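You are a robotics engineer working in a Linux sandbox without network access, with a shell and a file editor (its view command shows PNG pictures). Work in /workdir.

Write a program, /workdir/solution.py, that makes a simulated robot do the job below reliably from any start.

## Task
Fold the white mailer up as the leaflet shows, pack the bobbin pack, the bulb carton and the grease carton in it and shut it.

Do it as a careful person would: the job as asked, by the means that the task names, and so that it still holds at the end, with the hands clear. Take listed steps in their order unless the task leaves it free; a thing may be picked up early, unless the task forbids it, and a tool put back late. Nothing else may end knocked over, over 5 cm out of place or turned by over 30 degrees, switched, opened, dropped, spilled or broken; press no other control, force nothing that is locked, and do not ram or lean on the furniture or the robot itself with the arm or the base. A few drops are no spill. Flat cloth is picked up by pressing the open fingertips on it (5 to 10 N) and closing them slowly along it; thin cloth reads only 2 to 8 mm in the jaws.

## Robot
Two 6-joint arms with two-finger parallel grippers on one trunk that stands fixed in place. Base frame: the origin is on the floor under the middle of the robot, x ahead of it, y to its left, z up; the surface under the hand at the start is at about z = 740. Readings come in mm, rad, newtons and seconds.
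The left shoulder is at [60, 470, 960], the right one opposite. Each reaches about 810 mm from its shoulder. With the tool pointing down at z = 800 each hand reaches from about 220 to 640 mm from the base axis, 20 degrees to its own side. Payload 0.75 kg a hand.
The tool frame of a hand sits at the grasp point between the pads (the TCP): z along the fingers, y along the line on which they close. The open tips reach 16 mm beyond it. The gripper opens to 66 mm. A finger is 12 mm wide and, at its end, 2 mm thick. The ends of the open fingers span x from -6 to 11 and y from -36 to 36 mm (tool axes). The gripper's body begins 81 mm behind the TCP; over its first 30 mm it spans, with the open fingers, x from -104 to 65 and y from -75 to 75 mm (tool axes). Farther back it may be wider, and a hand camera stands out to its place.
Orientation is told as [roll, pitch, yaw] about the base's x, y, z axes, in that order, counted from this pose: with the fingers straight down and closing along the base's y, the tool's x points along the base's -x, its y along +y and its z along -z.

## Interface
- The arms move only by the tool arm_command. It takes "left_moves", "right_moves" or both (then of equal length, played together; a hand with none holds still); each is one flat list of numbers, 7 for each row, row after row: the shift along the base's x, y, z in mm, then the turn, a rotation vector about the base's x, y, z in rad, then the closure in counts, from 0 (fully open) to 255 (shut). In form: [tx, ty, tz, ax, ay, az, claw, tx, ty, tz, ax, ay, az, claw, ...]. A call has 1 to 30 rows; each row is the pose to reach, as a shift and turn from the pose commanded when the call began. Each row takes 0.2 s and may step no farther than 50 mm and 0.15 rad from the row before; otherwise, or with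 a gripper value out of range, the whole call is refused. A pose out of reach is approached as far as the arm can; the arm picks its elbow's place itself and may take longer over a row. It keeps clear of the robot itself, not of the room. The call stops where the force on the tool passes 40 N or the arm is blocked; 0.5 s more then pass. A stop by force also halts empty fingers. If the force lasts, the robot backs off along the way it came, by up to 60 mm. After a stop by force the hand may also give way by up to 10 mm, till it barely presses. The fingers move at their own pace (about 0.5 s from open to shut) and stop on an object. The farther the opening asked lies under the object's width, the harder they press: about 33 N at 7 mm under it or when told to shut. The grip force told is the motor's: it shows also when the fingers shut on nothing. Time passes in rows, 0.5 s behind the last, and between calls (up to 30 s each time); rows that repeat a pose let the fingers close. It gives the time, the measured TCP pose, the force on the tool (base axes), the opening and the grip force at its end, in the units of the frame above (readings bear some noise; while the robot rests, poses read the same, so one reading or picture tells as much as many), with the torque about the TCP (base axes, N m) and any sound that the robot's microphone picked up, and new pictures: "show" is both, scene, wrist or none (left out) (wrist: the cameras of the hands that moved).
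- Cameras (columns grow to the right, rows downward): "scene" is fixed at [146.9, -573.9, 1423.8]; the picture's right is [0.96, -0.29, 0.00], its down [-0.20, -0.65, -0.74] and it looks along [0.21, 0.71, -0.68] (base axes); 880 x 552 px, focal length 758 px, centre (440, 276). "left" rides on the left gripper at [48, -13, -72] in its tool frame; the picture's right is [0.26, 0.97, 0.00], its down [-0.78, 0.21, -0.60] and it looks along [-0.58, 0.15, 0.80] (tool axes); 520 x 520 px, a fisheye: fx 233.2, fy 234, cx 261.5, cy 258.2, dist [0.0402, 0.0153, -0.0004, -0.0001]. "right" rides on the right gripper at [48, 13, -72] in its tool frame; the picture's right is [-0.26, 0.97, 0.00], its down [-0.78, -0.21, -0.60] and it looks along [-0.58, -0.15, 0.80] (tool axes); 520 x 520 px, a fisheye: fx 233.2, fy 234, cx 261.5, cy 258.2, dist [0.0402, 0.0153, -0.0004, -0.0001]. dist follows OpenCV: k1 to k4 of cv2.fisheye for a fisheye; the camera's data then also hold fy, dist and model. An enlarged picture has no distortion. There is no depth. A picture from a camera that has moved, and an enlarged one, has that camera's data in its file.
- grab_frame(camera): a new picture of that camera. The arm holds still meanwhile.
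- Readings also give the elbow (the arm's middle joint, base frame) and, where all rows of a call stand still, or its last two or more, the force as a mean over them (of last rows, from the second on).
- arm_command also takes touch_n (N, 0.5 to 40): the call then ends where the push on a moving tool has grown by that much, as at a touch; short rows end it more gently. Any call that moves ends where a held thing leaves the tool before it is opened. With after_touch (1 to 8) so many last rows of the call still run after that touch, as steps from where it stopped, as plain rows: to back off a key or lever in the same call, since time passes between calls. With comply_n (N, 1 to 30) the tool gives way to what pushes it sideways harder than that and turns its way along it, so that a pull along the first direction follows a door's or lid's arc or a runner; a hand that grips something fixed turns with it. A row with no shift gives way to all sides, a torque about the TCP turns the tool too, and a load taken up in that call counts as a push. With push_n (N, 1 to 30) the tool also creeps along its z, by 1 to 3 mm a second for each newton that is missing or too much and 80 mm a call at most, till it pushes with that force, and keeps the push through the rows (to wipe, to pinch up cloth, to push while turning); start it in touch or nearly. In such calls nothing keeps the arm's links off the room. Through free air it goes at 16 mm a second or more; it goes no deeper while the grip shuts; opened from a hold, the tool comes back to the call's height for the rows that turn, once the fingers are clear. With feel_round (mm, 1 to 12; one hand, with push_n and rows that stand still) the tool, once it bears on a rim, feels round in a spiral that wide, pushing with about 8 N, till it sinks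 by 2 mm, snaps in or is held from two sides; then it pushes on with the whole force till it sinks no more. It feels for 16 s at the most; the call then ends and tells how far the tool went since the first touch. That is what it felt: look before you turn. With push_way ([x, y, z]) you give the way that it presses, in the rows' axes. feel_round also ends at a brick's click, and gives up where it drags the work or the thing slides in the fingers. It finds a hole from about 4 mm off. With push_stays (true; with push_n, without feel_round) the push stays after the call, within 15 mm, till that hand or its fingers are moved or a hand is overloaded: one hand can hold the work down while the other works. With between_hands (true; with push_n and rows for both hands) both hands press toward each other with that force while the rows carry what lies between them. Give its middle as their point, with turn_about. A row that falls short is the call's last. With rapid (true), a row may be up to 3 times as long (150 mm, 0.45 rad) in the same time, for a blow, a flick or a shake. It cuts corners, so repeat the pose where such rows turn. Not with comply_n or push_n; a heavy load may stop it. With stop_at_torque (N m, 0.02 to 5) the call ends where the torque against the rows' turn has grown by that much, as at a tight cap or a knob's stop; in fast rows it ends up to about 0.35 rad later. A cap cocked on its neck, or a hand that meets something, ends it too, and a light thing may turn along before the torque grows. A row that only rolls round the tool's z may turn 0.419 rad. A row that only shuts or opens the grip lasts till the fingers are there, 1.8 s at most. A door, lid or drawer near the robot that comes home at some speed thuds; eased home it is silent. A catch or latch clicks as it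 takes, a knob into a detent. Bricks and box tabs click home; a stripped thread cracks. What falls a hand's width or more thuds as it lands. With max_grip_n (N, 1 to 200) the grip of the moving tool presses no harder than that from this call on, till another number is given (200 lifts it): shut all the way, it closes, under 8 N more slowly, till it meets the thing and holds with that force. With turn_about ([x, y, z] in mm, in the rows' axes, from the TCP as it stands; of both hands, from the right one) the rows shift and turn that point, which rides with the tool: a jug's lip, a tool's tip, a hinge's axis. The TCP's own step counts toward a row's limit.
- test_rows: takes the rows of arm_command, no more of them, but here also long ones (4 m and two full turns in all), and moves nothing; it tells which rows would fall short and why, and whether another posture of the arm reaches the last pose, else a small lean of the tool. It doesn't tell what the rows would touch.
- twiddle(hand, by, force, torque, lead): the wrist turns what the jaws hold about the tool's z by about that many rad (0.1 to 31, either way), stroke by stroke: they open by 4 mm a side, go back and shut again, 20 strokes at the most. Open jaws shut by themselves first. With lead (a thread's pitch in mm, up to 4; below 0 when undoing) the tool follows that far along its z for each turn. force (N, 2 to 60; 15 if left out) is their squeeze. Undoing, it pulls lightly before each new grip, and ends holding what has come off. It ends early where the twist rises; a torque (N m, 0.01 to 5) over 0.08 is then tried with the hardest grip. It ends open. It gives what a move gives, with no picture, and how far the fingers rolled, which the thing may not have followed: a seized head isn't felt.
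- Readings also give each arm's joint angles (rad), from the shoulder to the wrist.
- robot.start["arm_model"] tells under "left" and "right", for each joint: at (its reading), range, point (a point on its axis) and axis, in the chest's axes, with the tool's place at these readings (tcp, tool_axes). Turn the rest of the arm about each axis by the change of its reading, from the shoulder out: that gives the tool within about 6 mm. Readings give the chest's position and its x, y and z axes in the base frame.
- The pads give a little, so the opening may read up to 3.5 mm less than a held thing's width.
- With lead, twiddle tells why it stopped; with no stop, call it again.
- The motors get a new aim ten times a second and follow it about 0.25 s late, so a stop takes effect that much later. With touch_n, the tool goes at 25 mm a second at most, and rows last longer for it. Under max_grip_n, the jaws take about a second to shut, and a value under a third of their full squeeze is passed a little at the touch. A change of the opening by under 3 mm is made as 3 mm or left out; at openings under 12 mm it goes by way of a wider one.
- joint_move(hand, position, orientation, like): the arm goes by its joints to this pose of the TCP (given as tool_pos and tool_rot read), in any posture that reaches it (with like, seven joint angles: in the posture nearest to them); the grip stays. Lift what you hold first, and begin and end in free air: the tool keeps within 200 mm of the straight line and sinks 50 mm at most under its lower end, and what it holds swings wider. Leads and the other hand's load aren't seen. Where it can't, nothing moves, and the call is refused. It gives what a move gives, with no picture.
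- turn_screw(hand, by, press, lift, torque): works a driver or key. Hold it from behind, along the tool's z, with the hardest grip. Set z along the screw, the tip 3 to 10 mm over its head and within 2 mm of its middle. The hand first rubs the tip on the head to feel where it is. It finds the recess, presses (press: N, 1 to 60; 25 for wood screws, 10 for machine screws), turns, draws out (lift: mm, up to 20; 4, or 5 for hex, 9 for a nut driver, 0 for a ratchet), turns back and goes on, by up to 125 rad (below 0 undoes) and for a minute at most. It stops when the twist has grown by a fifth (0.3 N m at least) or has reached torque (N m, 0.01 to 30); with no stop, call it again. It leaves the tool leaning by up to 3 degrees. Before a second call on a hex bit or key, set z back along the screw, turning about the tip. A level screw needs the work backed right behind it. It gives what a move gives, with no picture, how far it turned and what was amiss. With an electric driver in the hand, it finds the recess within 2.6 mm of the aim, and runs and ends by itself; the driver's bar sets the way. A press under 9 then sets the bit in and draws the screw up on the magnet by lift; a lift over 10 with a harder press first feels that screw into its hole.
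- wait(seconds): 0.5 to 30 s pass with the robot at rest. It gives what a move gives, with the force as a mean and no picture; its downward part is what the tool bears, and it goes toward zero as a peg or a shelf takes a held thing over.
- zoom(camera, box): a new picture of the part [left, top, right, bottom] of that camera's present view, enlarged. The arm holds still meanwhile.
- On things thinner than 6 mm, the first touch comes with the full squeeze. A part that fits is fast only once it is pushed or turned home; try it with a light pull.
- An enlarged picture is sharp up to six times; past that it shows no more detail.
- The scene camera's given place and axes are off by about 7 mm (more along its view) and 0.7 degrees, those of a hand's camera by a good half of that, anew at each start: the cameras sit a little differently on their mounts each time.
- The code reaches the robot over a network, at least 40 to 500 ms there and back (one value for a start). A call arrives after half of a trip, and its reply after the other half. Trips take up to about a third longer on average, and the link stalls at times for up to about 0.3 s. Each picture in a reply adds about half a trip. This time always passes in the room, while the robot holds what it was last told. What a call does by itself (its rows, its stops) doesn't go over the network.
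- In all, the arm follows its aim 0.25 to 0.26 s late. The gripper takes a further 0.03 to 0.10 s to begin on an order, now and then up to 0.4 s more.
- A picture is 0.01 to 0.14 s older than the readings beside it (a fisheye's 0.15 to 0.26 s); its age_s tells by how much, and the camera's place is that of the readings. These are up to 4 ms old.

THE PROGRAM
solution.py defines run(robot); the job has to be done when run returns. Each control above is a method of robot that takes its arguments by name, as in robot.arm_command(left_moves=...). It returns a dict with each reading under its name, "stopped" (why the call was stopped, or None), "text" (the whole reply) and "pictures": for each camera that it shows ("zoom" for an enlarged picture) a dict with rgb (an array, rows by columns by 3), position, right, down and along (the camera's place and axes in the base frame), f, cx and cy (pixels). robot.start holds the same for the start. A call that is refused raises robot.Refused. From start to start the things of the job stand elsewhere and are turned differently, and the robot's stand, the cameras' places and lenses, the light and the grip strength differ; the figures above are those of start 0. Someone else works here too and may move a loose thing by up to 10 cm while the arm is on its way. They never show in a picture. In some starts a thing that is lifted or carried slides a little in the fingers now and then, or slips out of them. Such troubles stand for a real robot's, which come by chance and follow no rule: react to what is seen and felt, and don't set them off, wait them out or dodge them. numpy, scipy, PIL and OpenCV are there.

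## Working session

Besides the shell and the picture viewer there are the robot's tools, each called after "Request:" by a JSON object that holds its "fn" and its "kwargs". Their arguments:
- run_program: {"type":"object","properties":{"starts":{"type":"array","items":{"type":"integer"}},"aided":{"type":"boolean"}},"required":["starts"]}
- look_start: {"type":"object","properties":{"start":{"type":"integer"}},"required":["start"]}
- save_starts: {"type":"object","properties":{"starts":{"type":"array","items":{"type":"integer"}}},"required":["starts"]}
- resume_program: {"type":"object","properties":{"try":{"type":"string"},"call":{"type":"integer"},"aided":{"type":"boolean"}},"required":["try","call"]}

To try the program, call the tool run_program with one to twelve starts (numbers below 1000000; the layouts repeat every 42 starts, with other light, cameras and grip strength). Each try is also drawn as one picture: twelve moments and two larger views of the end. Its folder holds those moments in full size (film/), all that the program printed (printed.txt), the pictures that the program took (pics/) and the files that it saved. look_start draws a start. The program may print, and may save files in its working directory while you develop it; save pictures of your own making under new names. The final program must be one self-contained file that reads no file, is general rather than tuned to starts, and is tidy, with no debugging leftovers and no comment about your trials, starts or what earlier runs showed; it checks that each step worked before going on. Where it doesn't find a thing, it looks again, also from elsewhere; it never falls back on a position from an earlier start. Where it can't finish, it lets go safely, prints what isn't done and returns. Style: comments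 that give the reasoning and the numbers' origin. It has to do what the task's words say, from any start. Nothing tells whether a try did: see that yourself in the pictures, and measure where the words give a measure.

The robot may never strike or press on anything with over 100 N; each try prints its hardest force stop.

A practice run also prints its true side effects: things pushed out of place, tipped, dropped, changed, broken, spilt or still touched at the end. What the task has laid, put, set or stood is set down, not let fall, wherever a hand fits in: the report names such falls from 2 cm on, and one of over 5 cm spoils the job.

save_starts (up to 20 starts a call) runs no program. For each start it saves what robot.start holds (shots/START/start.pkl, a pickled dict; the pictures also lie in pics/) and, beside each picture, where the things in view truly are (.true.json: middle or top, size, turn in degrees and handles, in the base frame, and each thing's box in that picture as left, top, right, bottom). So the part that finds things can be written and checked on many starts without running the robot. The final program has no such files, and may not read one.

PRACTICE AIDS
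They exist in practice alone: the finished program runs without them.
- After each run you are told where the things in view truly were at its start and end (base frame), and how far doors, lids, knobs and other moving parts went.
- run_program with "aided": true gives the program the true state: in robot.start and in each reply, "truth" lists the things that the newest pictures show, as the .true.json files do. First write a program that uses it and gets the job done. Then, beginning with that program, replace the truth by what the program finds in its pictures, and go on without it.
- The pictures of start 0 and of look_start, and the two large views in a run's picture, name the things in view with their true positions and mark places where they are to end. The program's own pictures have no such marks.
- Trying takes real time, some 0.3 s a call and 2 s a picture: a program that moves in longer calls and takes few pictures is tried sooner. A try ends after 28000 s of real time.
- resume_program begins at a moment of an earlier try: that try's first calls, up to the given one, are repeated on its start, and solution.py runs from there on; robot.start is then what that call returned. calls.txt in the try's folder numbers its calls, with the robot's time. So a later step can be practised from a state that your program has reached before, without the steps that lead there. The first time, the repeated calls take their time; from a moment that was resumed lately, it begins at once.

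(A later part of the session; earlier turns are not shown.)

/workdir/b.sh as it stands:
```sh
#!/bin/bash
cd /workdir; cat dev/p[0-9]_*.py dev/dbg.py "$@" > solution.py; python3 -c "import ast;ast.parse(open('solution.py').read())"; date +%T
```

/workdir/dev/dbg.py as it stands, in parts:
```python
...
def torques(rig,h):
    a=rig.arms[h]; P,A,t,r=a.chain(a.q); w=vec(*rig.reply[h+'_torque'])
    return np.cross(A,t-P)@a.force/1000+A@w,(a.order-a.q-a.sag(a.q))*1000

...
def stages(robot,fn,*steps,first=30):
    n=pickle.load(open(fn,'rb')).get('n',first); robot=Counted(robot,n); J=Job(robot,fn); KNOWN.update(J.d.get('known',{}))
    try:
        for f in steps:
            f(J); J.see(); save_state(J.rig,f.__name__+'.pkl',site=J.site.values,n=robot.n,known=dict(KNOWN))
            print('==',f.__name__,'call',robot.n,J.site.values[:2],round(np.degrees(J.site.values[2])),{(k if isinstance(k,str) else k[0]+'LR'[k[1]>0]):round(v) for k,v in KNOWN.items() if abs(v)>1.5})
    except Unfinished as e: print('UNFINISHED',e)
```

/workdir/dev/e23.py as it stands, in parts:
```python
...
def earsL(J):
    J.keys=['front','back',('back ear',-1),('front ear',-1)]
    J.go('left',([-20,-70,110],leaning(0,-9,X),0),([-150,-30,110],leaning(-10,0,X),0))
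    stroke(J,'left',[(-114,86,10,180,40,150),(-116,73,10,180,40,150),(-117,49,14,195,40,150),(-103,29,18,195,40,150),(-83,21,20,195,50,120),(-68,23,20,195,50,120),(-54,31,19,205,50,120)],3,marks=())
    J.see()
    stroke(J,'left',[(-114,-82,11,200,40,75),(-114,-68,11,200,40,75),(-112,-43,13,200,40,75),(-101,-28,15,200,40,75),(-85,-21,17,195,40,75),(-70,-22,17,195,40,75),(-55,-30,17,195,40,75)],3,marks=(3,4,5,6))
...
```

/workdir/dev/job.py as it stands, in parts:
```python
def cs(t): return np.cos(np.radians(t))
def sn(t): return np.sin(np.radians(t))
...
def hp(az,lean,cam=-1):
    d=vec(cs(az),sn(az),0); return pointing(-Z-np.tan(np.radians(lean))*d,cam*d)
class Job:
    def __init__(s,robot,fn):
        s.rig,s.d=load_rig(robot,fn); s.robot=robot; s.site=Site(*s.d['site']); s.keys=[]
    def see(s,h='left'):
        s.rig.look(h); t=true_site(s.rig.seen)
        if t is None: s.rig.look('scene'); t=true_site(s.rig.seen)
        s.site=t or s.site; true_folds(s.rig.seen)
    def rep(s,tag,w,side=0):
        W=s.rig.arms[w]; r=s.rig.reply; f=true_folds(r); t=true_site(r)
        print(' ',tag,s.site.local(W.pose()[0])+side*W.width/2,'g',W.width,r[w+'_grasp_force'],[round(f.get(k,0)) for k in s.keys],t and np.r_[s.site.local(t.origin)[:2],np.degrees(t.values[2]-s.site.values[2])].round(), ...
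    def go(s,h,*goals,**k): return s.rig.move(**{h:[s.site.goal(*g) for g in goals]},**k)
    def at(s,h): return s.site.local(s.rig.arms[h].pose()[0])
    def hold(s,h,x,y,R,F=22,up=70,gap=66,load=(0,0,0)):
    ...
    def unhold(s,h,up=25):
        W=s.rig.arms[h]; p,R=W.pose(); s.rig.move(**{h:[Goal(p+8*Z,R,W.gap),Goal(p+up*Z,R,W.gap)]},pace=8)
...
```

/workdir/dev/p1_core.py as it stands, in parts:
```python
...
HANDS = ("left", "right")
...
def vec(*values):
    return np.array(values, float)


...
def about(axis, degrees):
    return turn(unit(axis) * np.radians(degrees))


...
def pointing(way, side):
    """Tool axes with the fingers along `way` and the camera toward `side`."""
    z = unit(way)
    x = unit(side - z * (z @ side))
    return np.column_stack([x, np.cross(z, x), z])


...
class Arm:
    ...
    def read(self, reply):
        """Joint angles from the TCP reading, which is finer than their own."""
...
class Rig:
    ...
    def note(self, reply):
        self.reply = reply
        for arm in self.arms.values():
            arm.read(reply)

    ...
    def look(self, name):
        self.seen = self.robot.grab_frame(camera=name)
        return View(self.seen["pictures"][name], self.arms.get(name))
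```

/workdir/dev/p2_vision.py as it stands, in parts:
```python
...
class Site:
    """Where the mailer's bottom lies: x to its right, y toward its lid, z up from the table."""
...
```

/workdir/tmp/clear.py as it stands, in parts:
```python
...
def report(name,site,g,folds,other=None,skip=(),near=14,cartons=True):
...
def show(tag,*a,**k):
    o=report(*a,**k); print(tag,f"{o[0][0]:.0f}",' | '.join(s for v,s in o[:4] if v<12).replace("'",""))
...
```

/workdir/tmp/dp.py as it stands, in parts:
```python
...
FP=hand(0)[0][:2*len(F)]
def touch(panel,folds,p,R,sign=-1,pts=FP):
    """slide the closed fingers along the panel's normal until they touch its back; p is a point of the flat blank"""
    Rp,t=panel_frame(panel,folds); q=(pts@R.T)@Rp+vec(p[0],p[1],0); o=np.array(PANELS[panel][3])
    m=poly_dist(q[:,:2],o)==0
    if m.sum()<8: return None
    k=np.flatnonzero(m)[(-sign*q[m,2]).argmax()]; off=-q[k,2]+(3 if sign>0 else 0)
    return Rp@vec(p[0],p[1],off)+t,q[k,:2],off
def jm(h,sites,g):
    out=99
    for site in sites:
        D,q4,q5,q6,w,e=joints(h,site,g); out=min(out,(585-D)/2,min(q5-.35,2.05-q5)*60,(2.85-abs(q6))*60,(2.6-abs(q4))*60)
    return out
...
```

View /workdir/tmp/m.png

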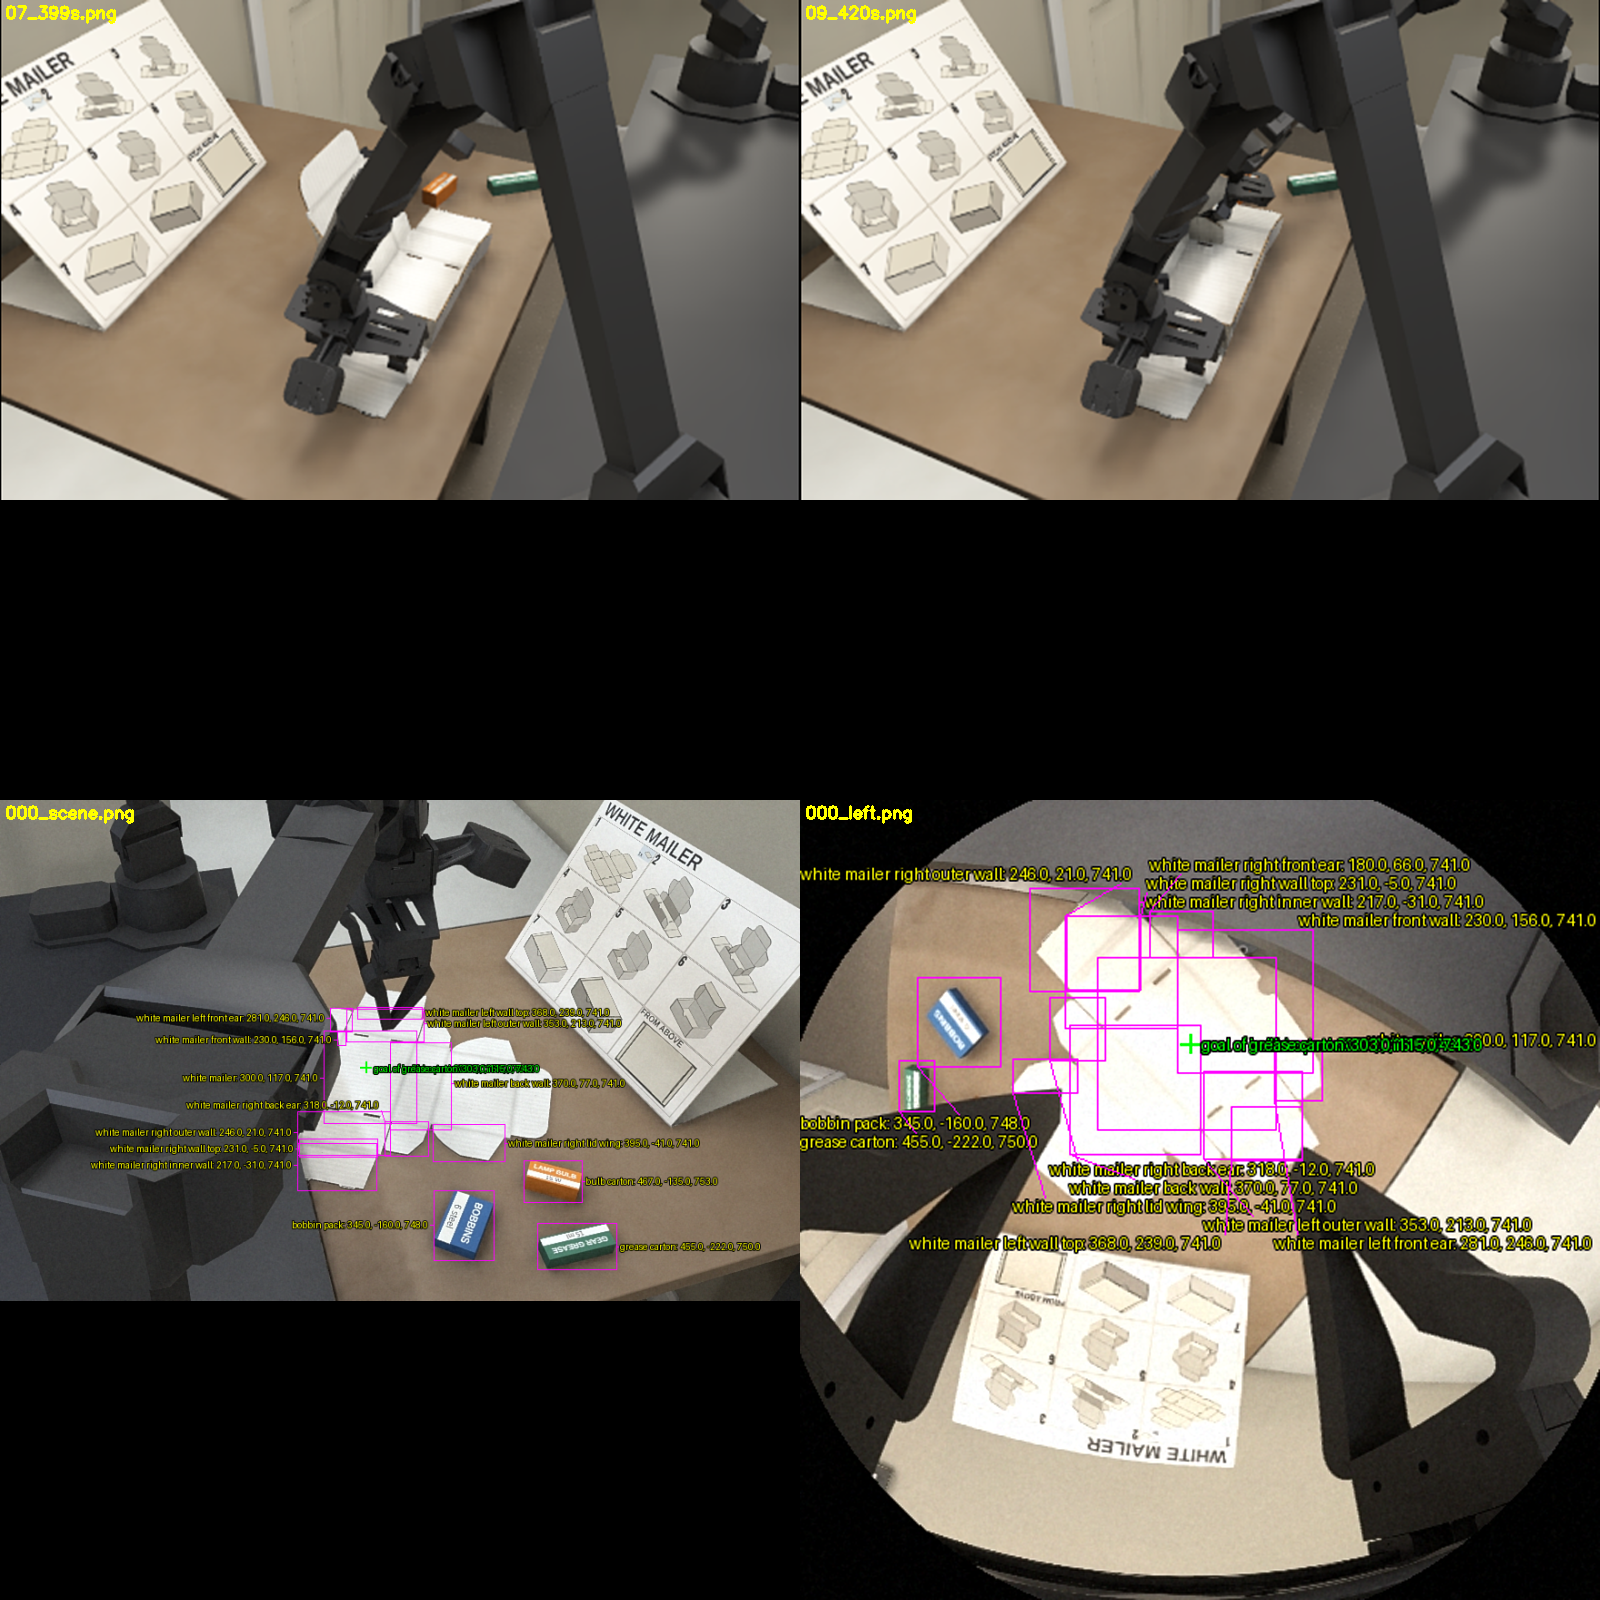

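```bash
cd /workdir && cat > dev/e24.py <<'EOF'
def orient(az,lean,roll): return hp(az,lean,-1)@about(Z,roll)
def probe(J):
    J.keys=['back','lid',('wing',1),('back ear',1)]
    for c in('left','right','scene'): cv2.imwrite(c+'.png',J.rig.look(c).picture['rgb'][:,:,::-1])
    J.rig.note(J.robot.wait(seconds=.5)); J.rep('now','right'); print(J.rig.reply['text'][-700:]); print(torques(J.rig,'right'))
def run(robot): stages(robot,'/workdir/dev/earsL.pkl',probe)
EOF
./b.sh dev/job.py dev/e24.py; sed -n 143,162p runs/053_start39/calls.txt | tr '\n' ';'
```

```text
01:55:30
143 377.1 s grab_frame;144 379.7 s arm_command;145 381.2 s arm_command;146 381.3 s grab_frame;147 388.1 s arm_command;148 390.8 s arm_command;149 392.8 s arm_command;150 393.7 s arm_command;151 393.8 s grab_frame;152 398.6 s arm_command;153 401.3 s arm_command;154 403.6 s arm_command;155 407.0 s arm_command;156 409.3 s arm_command;157 411.6 s arm_command;158 420.2 s wait;159 426.9 s arm_command;160 428.8 s arm_command;161 428.9 s grab_frame;
```

Request:
{"fn": "resume_program", "kwargs": {"try": "053_start39", "call": 156, "aided": true}}

```text
start 39: the program ran to its end; ended at 411 s after 5 calls; force stops 0; side effects: parcel left dust is still touched; parcel right side is still touched; parcel left side is still touched; parcel right dust is still touched; parcel right back ear is still touched; picture: runs/054_start39/film.png
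truly, at the start (base frame, mm): white mailer middle [320.0, 115.0, 741.0], turned -90.0 degrees; bobbin pack middle [511.0, -94.0, 748.0], turned -104.0 degrees; white mailer inside top [324.0, 115.0, 743.0], turned -90.0 degrees; bulb carton middle [423.0, -125.0, 753.0], turned 169.0 degrees; grease carton middle [324.0, -195.0, 750.0], turned -52.0 degrees; white mailer left back ear middle [399.0, 219.0, 741.0], turned to 0.0 degrees (shut 90.0, open 0.0); white mailer back wall middle [400.0, 115.0, 741.0], turned to -0.0 degrees (shut 90.0, open 0.0); white mailer left outer wall middle [319.0, 225.0, 741.0], turned to -0.0 degrees (shut 90.0, open 0.0); white mailer left lid wing middle [480.0, 207.0, 741.0], turned to 0.0 degrees (shut 90.0, open 0.0); white mailer left wall top middle [319.0, 255.0, 741.0], turned to 0.0 degrees (shut 90.0, open 0.0); white mailer lid middle [479.0, 115.0, 741.0], turned to -0.0 degrees (shut 90.0, open 0.0); white mailer left inner wall middle [319.0, 284.0, 741.0], turned to 0.0 degrees (shut 90.0, open 0.0); white mailer left front ear middle [240.0, 218.0, 741.0], turned to -0.0 degrees (shut 90.0, open 0.0); white mailer front wall middle [239.0, 115.0, 741.0], turned to -0.0 degrees (shut 90.0, open 0.0); white mailer right back ear middle [399.0, 12.0, 741.0], turned to 0.0 degrees (shut 90.0, open 0.0); white mailer right lid wing middle [480.0, 24.0, 741.0], turned to 0.0 degrees (shut 90.0, open 0.0)
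truly, at the end (base frame, mm): white mailer middle [375.0, 114.0, 759.0], turned -88.0 degrees; white mailer inside top [379.0, 114.0, 761.0], turned -88.0 degrees; bulb carton middle [423.0, -125.0, 753.0], turned 169.0 degrees; grease carton middle [324.0, -195.0, 750.0], turned -52.0 degrees; white mailer left wall top middle [371.0, 252.0, 741.0], turned to 0.9 degrees (shut 90.0, open 0.0); white mailer left outer wall middle [371.0, 222.0, 741.0], turned to 12.6 degrees (shut 90.0, open 0.0); white mailer right back ear middle [411.0, 29.0, 804.0], turned to 54.8 degrees (shut 90.0, open 0.0); white mailer left inner wall middle [370.0, 281.0, 742.0], turned to 0.0 degrees (shut 90.0, open 0.0); white mailer left back ear middle [402.0, 201.0, 765.0], turned to 83.1 degrees (shut 90.0, open 0.0); white mailer left front ear middle [337.0, 198.0, 770.0], turned to 86.5 degrees (shut 90.0, open 0.0); white mailer right outer wall middle [378.0, 6.0, 775.0], turned to -18.3 degrees (shut 90.0, open 0.0); white mailer right wall top middle [379.0, -24.0, 772.0], turned to 0.4 degrees (shut 90.0, open 0.0); white mailer right inner wall middle [380.0, -53.0, 769.0], turned to -0.0 degrees (shut 90.0, open 0.0); white mailer left lid wing middle [401.0, 222.0, 841.0], turned to 39.7 degrees (shut 90.0, open 0.0); white mailer right lid wing middle [403.0, 56.0, 877.0], turned to 53.9 degrees (shut 90.0, open 0.0); white mailer back wall middle [428.0, 121.0, 785.0], turned to 91.5 degrees (shut 90.0, open 0.0)
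truly, parts that move: white mailer left back ear turns from 90 (shut) to 0 (open) degrees: 0 at the start, 0 to 83.1 on the way, 83.1 at the end; white mailer back wall turns from 90 (shut) to 0 (open) degrees: -0 at the start, -0 to 91.5 on the way, 91.5 at the end; white mailer left outer wall turns from 90 (shut) to 0 (open) degrees: -0 at the start, -0.1 to 12.6 on the way, 12.6 at the end; white mailer left lid wing turns from 90 (shut) to 0 (open) degrees: 0 at the start, 0 to 51.3 on the way, 39.7 at the end; white mailer left wall top turns from 90 (shut) to 0 (open) degrees: 0 at the start, 0 to 0.9 on the way, 0.9 at the end; white mailer lid turns from 90 (shut) to 0 (open) degrees: -0 at the start, -0 to -0 on the way, -0 at the end; white mailer left inner wall turns from 90 (shut) to 0 (open) degrees: 0 at the start, 0 to 0 on the way, 0 at the end; white mailer left front ear turns from 90 (shut) to 0 (open) degrees: -0 at the start, -0 to 86.7 on the way, 86.5 at the end
  now [99.6 67.9 38.6] g 0.0 25.6 [92, 0, 54, 55] [-3.  4.  1.] 
rist_force: [-2.6, 3.0, 18.8]
left_mean force: [-2.11, 2.2, 19.13]
left_torque: [-0.45, -0.64, 0.28]
left_grip_width: 65.6
left_grasp_force: 0.1
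left_joint angles: [0.476, 0.471, 0.0, 2.115, 0.702, 0.489, 1.452]
left_elbow: [227.9, 383.2, 1200.0]
right_tool_pos: [436.4, 12.4, 797.6]
right_tool_rot: [0.199, -0.391, -0.609]
right_wrist_force: [1.1, -19.2, 13.6]
right_mean force: [0.47, -18.61, 13.35]
right_torque: [1.74, 0.79, 0.25]
right_grip_width: 0.0
right_grasp_force: 25.6
right_joint angles: [1.035, 1.016, 0.0, 0.855, -0.443, 1.126, 1.766]
right_elbow: [206.0, -224.1, 1068.0]
chest position: [-0.4, -0.5, 960.0]
chest axes: [[1.0, 0.0, 0.0005], [0.0, 1.0, 0.0005], [-0.0005, -0.0005, 1.0]]
(array([-7.5, -6.8, -1.2, -1. ,  1.9,  0.5]), array([-213.1, -174.2,  709.6, 1125.5, -491.9,  -95.6]))
== probe call 148 [375. 114.] -88 {'front': 80, 'back': 92, 'front earL': 86, 'back earL': 83, 'outerL': 13, 'back earR': 55, 'outerR': -18, 'wingL': 40, 'wingR': 54, 'front earR': -7}
```

```bash
cd /workdir && cat > tmp/opt.py <<'EOF'
from dp import *
import time
def orient2(az,lean,cam):
    """hand's body leans toward az by lean; its camera faces the compass direction cam"""
    return pointing(-Z-np.tan(np.radians(lean))*vec(cs(az),sn(az),0),vec(cs(cam),sn(cam),0))
def climb(f,x,sig,secs,seed=0):
    rng=np.random.default_rng(seed); x=np.array(x,float); best=f(x); t=time.time(); k=0
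    while time.time()-t<secs:
        y=x+sig*rng.normal(size=len(x))*(rng.random(len(x))<.5)*rng.choice([.3,1]); v=f(y); k+=1
        if v>best: x,best=y,v
    return x,best,k
def soft(m): return -3*np.log(np.mean(np.exp(-np.minimum(m,14)/3)))
EOF
cat > tmp/s17.py <<'EOF'
from opt import *
import sys
side=1; h='right'; E=('back ear',1); sites=[Site(380,100,-np.pi/2)]; gap=float(sys.argv[1]); s=int(sys.argv[2])
def path(x,show_=False):
    K=x.reshape(3,4); ms=[]
    for th in (-12,0,20,40,60,80,100,120,140):
        az,lean,cam,r=[np.interp(th,(0,70,140),K[:,k]) for k in range(4)]; r=np.clip(r,28,42); R=orient2(az,lean,cam)
        f={'front':80,'back':76,E:th,('wing',-1):51,('back ear',-1):83}
        t=touch(E,f,(80+r,65),R,pts=F*(1,s,1) if gap else FP)
        if t is None: return -99
        g=(t[0]-s*R[:,1]*gap/2,R,gap); f[E]=max(th,0); o=[v for v in report(h,sites[0],g,f,skip=[E]) if not v[1].startswith(('q','reach'))]
        j=jm(h,sites,g); rc,hc=t[1]-(80,54); m=min(j+4,o[0][0],rc-18,(g[0]-s*R[:,1]*gap/2)[2]-2)-max(hc-22,0)*.15*(th>10); ms.append(m)
        if show_: print(th,g[0],np.round([az,lean,cam]),round(rc),round(hc),round(j),round(o[0][0]),o[0][1])
    return soft(np.array(ms))
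x0=eval(sys.argv[3])
x,b,k=climb(path,x0,np.tile([10,5,12,2],3),100); print(gap,s,round(b,1),k,x); path(x,True)
EOF
cd tmp; (python3 s17.py 0 0 "[15,40,100,36,-10,32,90,36,-30,22,90,34]" > o1.txt) & (python3 s17.py 0 0 "[10,50,0,36,0,55,0,36,-10,60,-30,34]" > o2.txt); wait; cat o1.txt o2.txt
```

```text
0.0 0 -1.8 898 [ 21.4  33.9 161.   31.8 -17.4  34.4  74.6  35.8 -47.7  26.5 110.3  43.5]
-12 [106.5  84.    5.4] [ 21.  34. 161.] 47 34 8 -5 rail@90-('wing', 1):6
0 [111.8  73.2   8.1] [ 21.  34. 161.] 49 32 14 -4 eye@88-('wing', 1):6
20 [115.5  57.9  11.9] [ 10.  34. 136.] 49 23 13 -3 eye@88-('wing', 1):7
40 [112.9  43.3  15.5] [ -1.  34. 112.] 48 22 -7 3 rail-table:13
60 [105.2  31.3  18.5] [-12.  34.  87.] 49 24 -3 8 rail-table:18
80 [91.6 22.3 20.7] [-22.  33.  80.] 48 18 -1 7 eye@88-('wing', 1):18
100 [76.1 18.8 21.6] [-30.  31.  90.] 35 14 1 11 eye@88-('wing', 1):22
120 [63.6 19.6 21.4] [-39.  29. 100.] 39 14 7 11 eye@88-('wing', 1):21
140 [51.5 26.2 19.8] [-48.  27. 110.] 42 14 15 8 eye@88-('wing', 1):19
0.0 0 2.3 912 [ 13.4  37.2 -19.8  48.   -6.   38.2 -10.5  39.1 -16.8  52.8 -30.1  38.3]
-12 [118.3  77.7   6.9] [ 13.  37. -20.] 48 26 22 -1 rail-table:9
0 [122.   66.9   9.6] [ 13.  37. -20.] 47 33 28 0 d405@110-('wing', 1):14
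20 [122.8  51.7  13.4] [  8.  37. -17.] 45 36 24 3 d405@110-('wing', 1):17
40 [118.1  37.3  17. ] [  2.  38. -14.] 48 32 17 6 d405@110-('wing', 1):19
60 [106.3  26.2  19.8] [ -3.  38. -12.] 49 28 10 9 eye-table:19
80 [92.5 20.4 21.2] [ -8.  40. -13.] 39 14 5 8 rail@90-('wing', 1):18
100 [78.4 18.8 21.6] [-11.  44. -19.] 40 15 2 7 rail@90-('wing', 1):18
120 [64.8 22.  20.8] [-14.  49. -24.] 37 15 0 5 rail@90-('wing', 1):16
140 [53.7 29.2 19. ] [-17.  53. -30.] 38 15 0 3 eye@88-('inner', 1):14
```

```bash
cd /workdir && cat >> tmp/opt.py <<'EOF'
def pose(t,side=1):
    x,y,z,az,lean,cam=t[:6]; m=lambda a:a if side>0 else 180-a
    return vec(side*x,y,z),orient2(m(az),lean,m(cam)),(t[6] if len(t)>6 else 0)
def check(tag,h,sites,T,folds,side=1,n=4,**k):
    """T rows; folds(u) for u in 0..len(T)-1"""
    T=np.array(T,float); out=[]
    for i in range(len(T)-1):
        worst=None
        for u in i+np.arange(n+1)/n:
            t=[np.interp(u,range(len(T)),c) for c in T.T]
            for site in sites:
                o=report(h,site,pose(t,side),folds(u),**k)
                if worst is None or o[0][0]<worst[0][0]: worst=o
        out.append(f"{worst[0][0]:.0f} {worst[0][1]}".replace("'",""))
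    print(tag,' | '.join(out))
EOF
cat > tmp/s18.py <<'EOF'
from opt import *
BACK=[(119,84,10,13,38,-20),(121,67,11,13,38,-20),(120,46,14,6,38,-16),(106,26,19,-3,39,-12),(86,19,21,-10,43,-16),(66,22,21,-14,49,-24),(52,30,19,-17,53,-30)]
FRONT=[(106,-55,13,-60,8,30,30),(106,-46,13,-60,8,30,30),(100,-30,16,-45,8,45,30),(85,-19,18,-30,9,60,30),(68,-18,19,-15,10,75,30),(54,-23,19,0,12,88,30),(40,-31,19,25,18,92,30)]
sites=[Site(378,110,np.radians(-88)),Site(385,95,np.radians(-93))]
for side in(-1,1):
    h=HANDS[side>0]; base={'front':82,'back':76,('wing',-1):51}
    E=('back ear',side); check(h+' back',h,sites,BACK,lambda u:{**base,E:np.interp(u,range(7),(0,0,28,60,90,118,143))},side,skip=[E],cartons=side>0)
    E=('front ear',side); check(h+' front',h,sites,FRONT,lambda u:{**base,('back ear',side):83,E:np.interp(u,range(7),(0,0,28,58,85,112,143))},side,skip=[E],cartons=side>0)
EOF
cd tmp; python3 s18.py
```

```text
left back 8 rail@90-(wing, -1):19 | 9 d405@110-(wing, -1):22 | 6 d405@110-(wing, -1):20 | 3 d405@110-(wing, -1):17 | -1 d405@110-(wing, -1):12 | -7 d405@110-(wing, -1):6
left front 2 f+@42-front:7 | 4 q5:0.47 | -2 eye@88-(wing, -1):8 | -9 eye@88-(wing, -1):2 | -7 eye@88-(wing, -1):3 | -11 eye@112-(wing, -1):3
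right back 1 rail-table:11 | 2 rail-table:12 | 3 eye-table:13 | -3 q5:0.35 | -5 q5:0.32 | -5 q5:0.32
right front 2 f-@42-front:7 | 11 f-@45-front:15 | 15 f-@30-(back ear, 1):18 | 12 f+@45-front:17 | 10 reach:564 | 5 reach:574
```

```bash
cd /workdir && cat >> dev/job.py <<'EOF'
def orient2(az,lean,cam): return pointing(-Z-np.tan(np.radians(lean))*vec(cs(az),sn(az),0),vec(cs(cam),sn(cam),0))
def pose(t,side=1):
    x,y,z,az,lean,cam=t[:6]; m=lambda a:a if side>0 else 180-a
    return vec(side*x,y,z),orient2(m(az),lean,m(cam)),(t[6] if len(t)>6 else 0)
def stroke(J,h,T,back,hold=8,marks=(),off=60,side=1,up=90):
    G=[pose(t,side) for t in T]; away=lambda g:(g[0]-off*g[1][:,2],g[1],g[2])
    p=J.at(h); a=away(G[0]); J.go(h,([*p[:2],max(p[2],up)],J.site.rot.T@J.rig.arms[h].pose()[1],G[0][2]),([*a[0][:2],max(a[0][2],up)],a[1],a[2]),a,G[0])
    k=1
    for m in (*marks,len(G)): J.go(h,*G[k:m],pace=6,touching=True); J.rep(m,h); k=m
    J.robot.wait(seconds=hold)
    J.go(h,*G[-2:back-1:-1],away(G[back]),pace=10); J.rep('free',h)
EOF
cat > dev/e25.py <<'EOF'
BACK=[(119,84,11,13,38,-20),(121,67,12,13,38,-20),(120,46,14,6,38,-16),(106,26,19,-1,40,-12),(86,19,21,-7,44,-16),(66,22,21,-11,50,-24),(52,30,19,-14,54,-30)]
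FRONT=[(106,-53,13,-60,8,30,30),(106,-46,13,-60,8,30,30),(100,-30,16,-45,8,45,30),(85,-19,18,-30,9,60,30),(68,-18,19,-15,10,75,30),(54,-23,19,0,12,88,30),(39,-31,19,20,16,92,30)]
def earsR(J):
    J.keys=['front','back',('back ear',1),('front ear',1),('wing',1)]
    J.unhold('right',30); J.go('right',([170,0,90],hp(5,31,-1),66)); J.see(); J.hold('left',-125,0,hp(175,28,-1),up=60,F=25); J.see('right')
    stroke(J,'right',BACK,3,marks=(3,4,5,6)); J.see('right')
    stroke(J,'right',FRONT,3); J.see('right'); J.rig.look('scene')
def run(robot): stages(robot,'/workdir/dev/earsL.pkl',earsR)
EOF
./b.sh dev/job.py dev/e25.py
```

```text
02:00:54
```

Request:
{"fn": "resume_program", "kwargs": {"try": "052_start39", "call": 143, "aided": true}}

```text
start 39: the program ran to its end; ended at 449 s after 25 calls; force stops 0; side effects: parcel left side is still touched; picture: runs/055_start39/film.png
truly, at the start (base frame, mm): white mailer middle [320.0, 115.0, 741.0], turned -90.0 degrees; bobbin pack middle [511.0, -94.0, 748.0], turned -104.0 degrees; white mailer inside top [324.0, 115.0, 743.0], turned -90.0 degrees; bulb carton middle [423.0, -125.0, 753.0], turned 169.0 degrees; grease carton middle [324.0, -195.0, 750.0], turned -52.0 degrees; white mailer left back ear middle [399.0, 219.0, 741.0], turned to 0.0 degrees (shut 90.0, open 0.0); white mailer back wall middle [400.0, 115.0, 741.0], turned to -0.0 degrees (shut 90.0, open 0.0); white mailer left outer wall middle [319.0, 225.0, 741.0], turned to -0.0 degrees (shut 90.0, open 0.0); white mailer left lid wing middle [480.0, 207.0, 741.0], turned to 0.0 degrees (shut 90.0, open 0.0); white mailer left wall top middle [319.0, 255.0, 741.0], turned to 0.0 degrees (shut 90.0, open 0.0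); white mailer lid middle [479.0, 115.0, 741.0], turned to -0.0 degrees (shut 90.0, open 0.0); white mailer left inner wall middle [319.0, 284.0, 741.0], turned to 0.0 degrees (shut 90.0, open 0.0); white mailer left front ear middle [240.0, 218.0, 741.0], turned to -0.0 degrees (shut 90.0, open 0.0); white mailer front wall middle [239.0, 115.0, 741.0], turned to -0.0 degrees (shut 90.0, open 0.0); white mailer right back ear middle [399.0, 12.0, 741.0], turned to 0.0 degrees (shut 90.0, open 0.0); white mailer right lid wing middle [480.0, 24.0, 741.0], turned to 0.0 degrees (shut 90.0, open 0.0)
truly, at the end (base frame, mm): white mailer middle [371.0, 109.0, 742.0], turned -90.0 degrees; bobbin pack middle [511.0, -94.0, 748.0], turned -104.0 degrees; white mailer inside top [375.0, 109.0, 743.0], turned -90.0 degrees; bulb carton middle [423.0, -125.0, 753.0], turned 169.0 degrees; grease carton middle [324.0, -195.0, 750.0], turned -52.0 degrees; white mailer left wall top middle [370.0, 249.0, 741.0], turned to 1.1 degrees (shut 90.0, open 0.0); white mailer left outer wall middle [370.0, 219.0, 741.0], turned to -0.1 degrees (shut 90.0, open 0.0); white mailer left inner wall middle [369.0, 279.0, 742.0], turned to 0.0 degrees (shut 90.0, open 0.0); white mailer right front ear middle [336.0, 24.0, 770.0], turned to 78.1 degrees (shut 90.0, open 0.0); white mailer left back ear middle [409.0, 192.0, 772.0], turned to 82.8 degrees (shut 90.0, open 0.0); white mailer left front ear middle [336.0, 190.0, 770.0], turned to 86.7 degrees (shut 90.0, open 0.0); white mailer right back ear middle [410.0, 25.0, 772.0], turned to 78.4 degrees (shut 90.0, open 0.0); white mailer right outer wall middle [371.0, -1.0, 742.0], turned to -0.0 degrees (shut 90.0, open 0.0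); white mailer right wall top middle [372.0, -31.0, 742.0], turned to 1.1 degrees (shut 90.0, open 0.0); white mailer right lid wing middle [455.0, 19.0, 844.0], turned to 0.1 degrees (shut 90.0, open 0.0); white mailer right inner wall middle [372.0, -60.0, 742.0], turned to -0.0 degrees (shut 90.0, open 0.0)
truly, parts that move: white mailer left back ear turns from 90 (shut) to 0 (open) degrees: 0 at the start, 0 to 82.9 on the way, 82.8 at the end; white mailer back wall turns from 90 (shut) to 0 (open) degrees: -0 at the start, -0 to 73.7 on the way, 73.7 at the end; white mailer left outer wall turns from 90 (shut) to 0 (open) degrees: -0 at the start, -0.1 to -0 on the way, -0.1 at the end; white mailer left lid wing turns from 90 (shut) to 0 (open) degrees: 0 at the start, 0 to 51.3 on the way, 51.3 at the end; white mailer left wall top turns from 90 (shut) to 0 (open) degrees: 0 at the start, 0 to 1.1 on the way, 1.1 at the end; white mailer lid turns from 90 (shut) to 0 (open) degrees: -0 at the start, -0 to -0 on the way, -0 at the end; white mailer left inner wall turns from 90 (shut) to 0 (open) degrees: 0 at the start, 0 to 0 on the way, 0 at the end; white mailer left front ear turns from 90 (shut) to 0 (open) degrees: -0 at the start, -0 to 86.7 on the way, 86.7 at the end
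  hold left [ 0.9 -0.3] 0.6 [-4.6  1.1 21. ]
  3 [124.2  52.2  11.1] g 0.0 25.3 [80, 72, 14, -7, 0] [0. 0. 0.] 
  4 [109.6  27.3  15.6] g 0.0 25.7 [80, 72, 47, -7, 0] [0. 0. 0.] 
  5 [89.8 21.4 18. ] g 0.0 25.4 [80, 72, 74, -7, 0] [0. 0. 0.] 
  6 [68.  23.8 19.9] g 0.0 25.6 [80, 72, 106, -7, 0] [0. 0. 0.] 
  7 [52.4 29.2 18.5] g 0.0 25.9 [80, 74, 131, -7, 0] [0. 0. 0.] 
  free [144.7  25.7  61.2] g 0.0 25.4 [80, 74, 78, -7, 0] [0. 0. 0.] 
  7 [ 42.6 -26.   18.9] g 30.1 0.9 [82, 74, 78, 132, 0] [0. 1. 0.] 
  free [ 94.1 -22.8  73.8] g 30.1 0.1 [82, 74, 78, 78, 0] [0. 1. 0.] 
== earsR call 168 [371. 109.] -90 {'front': 82, 'back': 74, 'front earL': 87, 'back earL': 83, 'back earR': 78, 'wingL': 51, 'front earR': 78}
```

```bash
cd /workdir && cp runs/055_start39/earsR.pkl dev/ && cat >> dev/job.py <<'EOF'
def sidepose(t,side):
    """(x,z) of the outer fingertip, gap, outward lean, forward lean"""
    x,z,gap,lean,fwd,y=t[:6]; R=pointing(-vec(side*np.tan(np.radians(lean)),-np.tan(np.radians(fwd)),1),Y)
    R=pointing(R[:,2],np.cross(R[:,2],vec(side*cs(lean),0,-sn(lean)))*-side); o=R[:,1]*np.sign(R[:,1]@X*side)
    return vec(side*x,y,z)-o*gap/2,R,(t[6] if len(t)>6 else gap)
EOF
cat > tmp/s19.py <<'EOF'
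from opt import *
exec(open('/workdir/dev/job.py').read().split('class Job')[0]); s=open('/workdir/dev/job.py').read(); exec(s[s.index('def sidepose'):])
T=[(198,24,0,38,-8,-6),(187,24,0,38,-8,-6),(172,27,0,38,-8,-6),(140,62,0,38,-8,-6),(112,64,16,36,-6,-6),(106,47,44,35,-4,-6),(88,42,45,33,0,-8),(87,36,42,17,8,-8),(87,28,36,6,12,-8),(86,20,12,0,12,-8)]
FO=[(0,0),(0,0),(18,14),(40,32),(55,50),(62,60),(90,74),(90,112),(90,138),(90,178)]
site=Site(371,109,-np.pi/2)
for side in(1,-1):
    h=HANDS[side>0]; o=HANDS[side<0]; hold=(vec(-side*32,-55,28),orient2(90+90*side,31,90-90*side),3)
    for i,(t,(a,b)) in enumerate(zip(T,FO)):
        f={'front':88,'back':78,('wing',-1):51,('outer',side):a,('top',side):b/2,('inner',side):b/2}
        for s_ in(-1,1): f['front ear',s_]=f['back ear',s_]=82 if a<70 or s_!=side else 90
        if side<0: f['outer',1]=f['top',1]=f['inner',1]=90
        g=sidepose(t,side); show(f'{h} {i} {g[1][:,0]}',h,site,g,f,other=hold,skip=[(k,side) for k in('outer','top','inner')],cartons=side>0)
    show('hold',o,site,hold,f,skip=['front'])
EOF
cd tmp; python3 s19.py
```

```text
right 0 [-0.1  1.  -0.1] 1 q6:2.83 | rail-table:16
right 1 [-0.1  1.  -0.1] -1 q6:2.87 | rail-table:16
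right 2 [-0.1  1.  -0.1] -5 q6:2.93 | rail-table:19
right 3 [-0.1  1.  -0.1] -17 q6:3.14
right 4 [-0.   1.  -0.1] -5 q6:-2.93
right 5 [-0.  1. -0.] 0 q6:-2.85 | eye@88-(wing, 1):19
right 6 [0. 1. 0.] 10 q6:-2.68 | eye@88-(wing, 1):22 | q5:0.60
right 7 [0.  1.  0.1] 3 other:45 | f+@15-(front ear, 1):11
right 8 [0.  1.  0.2] -8 other:23 | f+@15-(front ear, 1):8
right 9 [0.  1.  0.2] -8 other:24 | f-@36-(front ear, 1):8 | f-@51-front:17
hold 1 f-@48-(front ear, -1):7 | q5:0.44 | rail@100-(wing, -1):18
left 0 [ 0.1  1.  -0.1] 26 
left 1 [ 0.1  1.  -0.1] 25 
left 2 [ 0.1  1.  -0.1] 25 
left 3 [ 0.1  1.  -0.1] 15 
left 4 [ 0.   1.  -0.1] 7 q6:-2.73
left 5 [ 0.  1. -0.] 5 eye@88-(wing, -1):16 | q6:-2.75
left 6 [0. 1. 0.] -10 eye@88-(wing, -1):0 | q6:-2.80 | q5:0.58
left 7 [-0.   1.   0.1] -7 eye@96-(wing, -1):5 | q5:0.42 | other:45 | q6:2.71
left 8 [-0.   1.   0.2] -8 other:23 | eye@88-(wing, -1):8 | q5:0.49 | f-@15-(front ear, -1):8
left 9 [0.  1.  0.2] -8 other:24 | eye@88-(wing, -1):6 | f+@36-(front ear, -1):8 | q5:0.57
hold -4 f+@48-(top, 1):1 | f+@45-(inner, 1):1 | f+@51-(outer, 1):6 | f+@48-(front ear, 1):7
```

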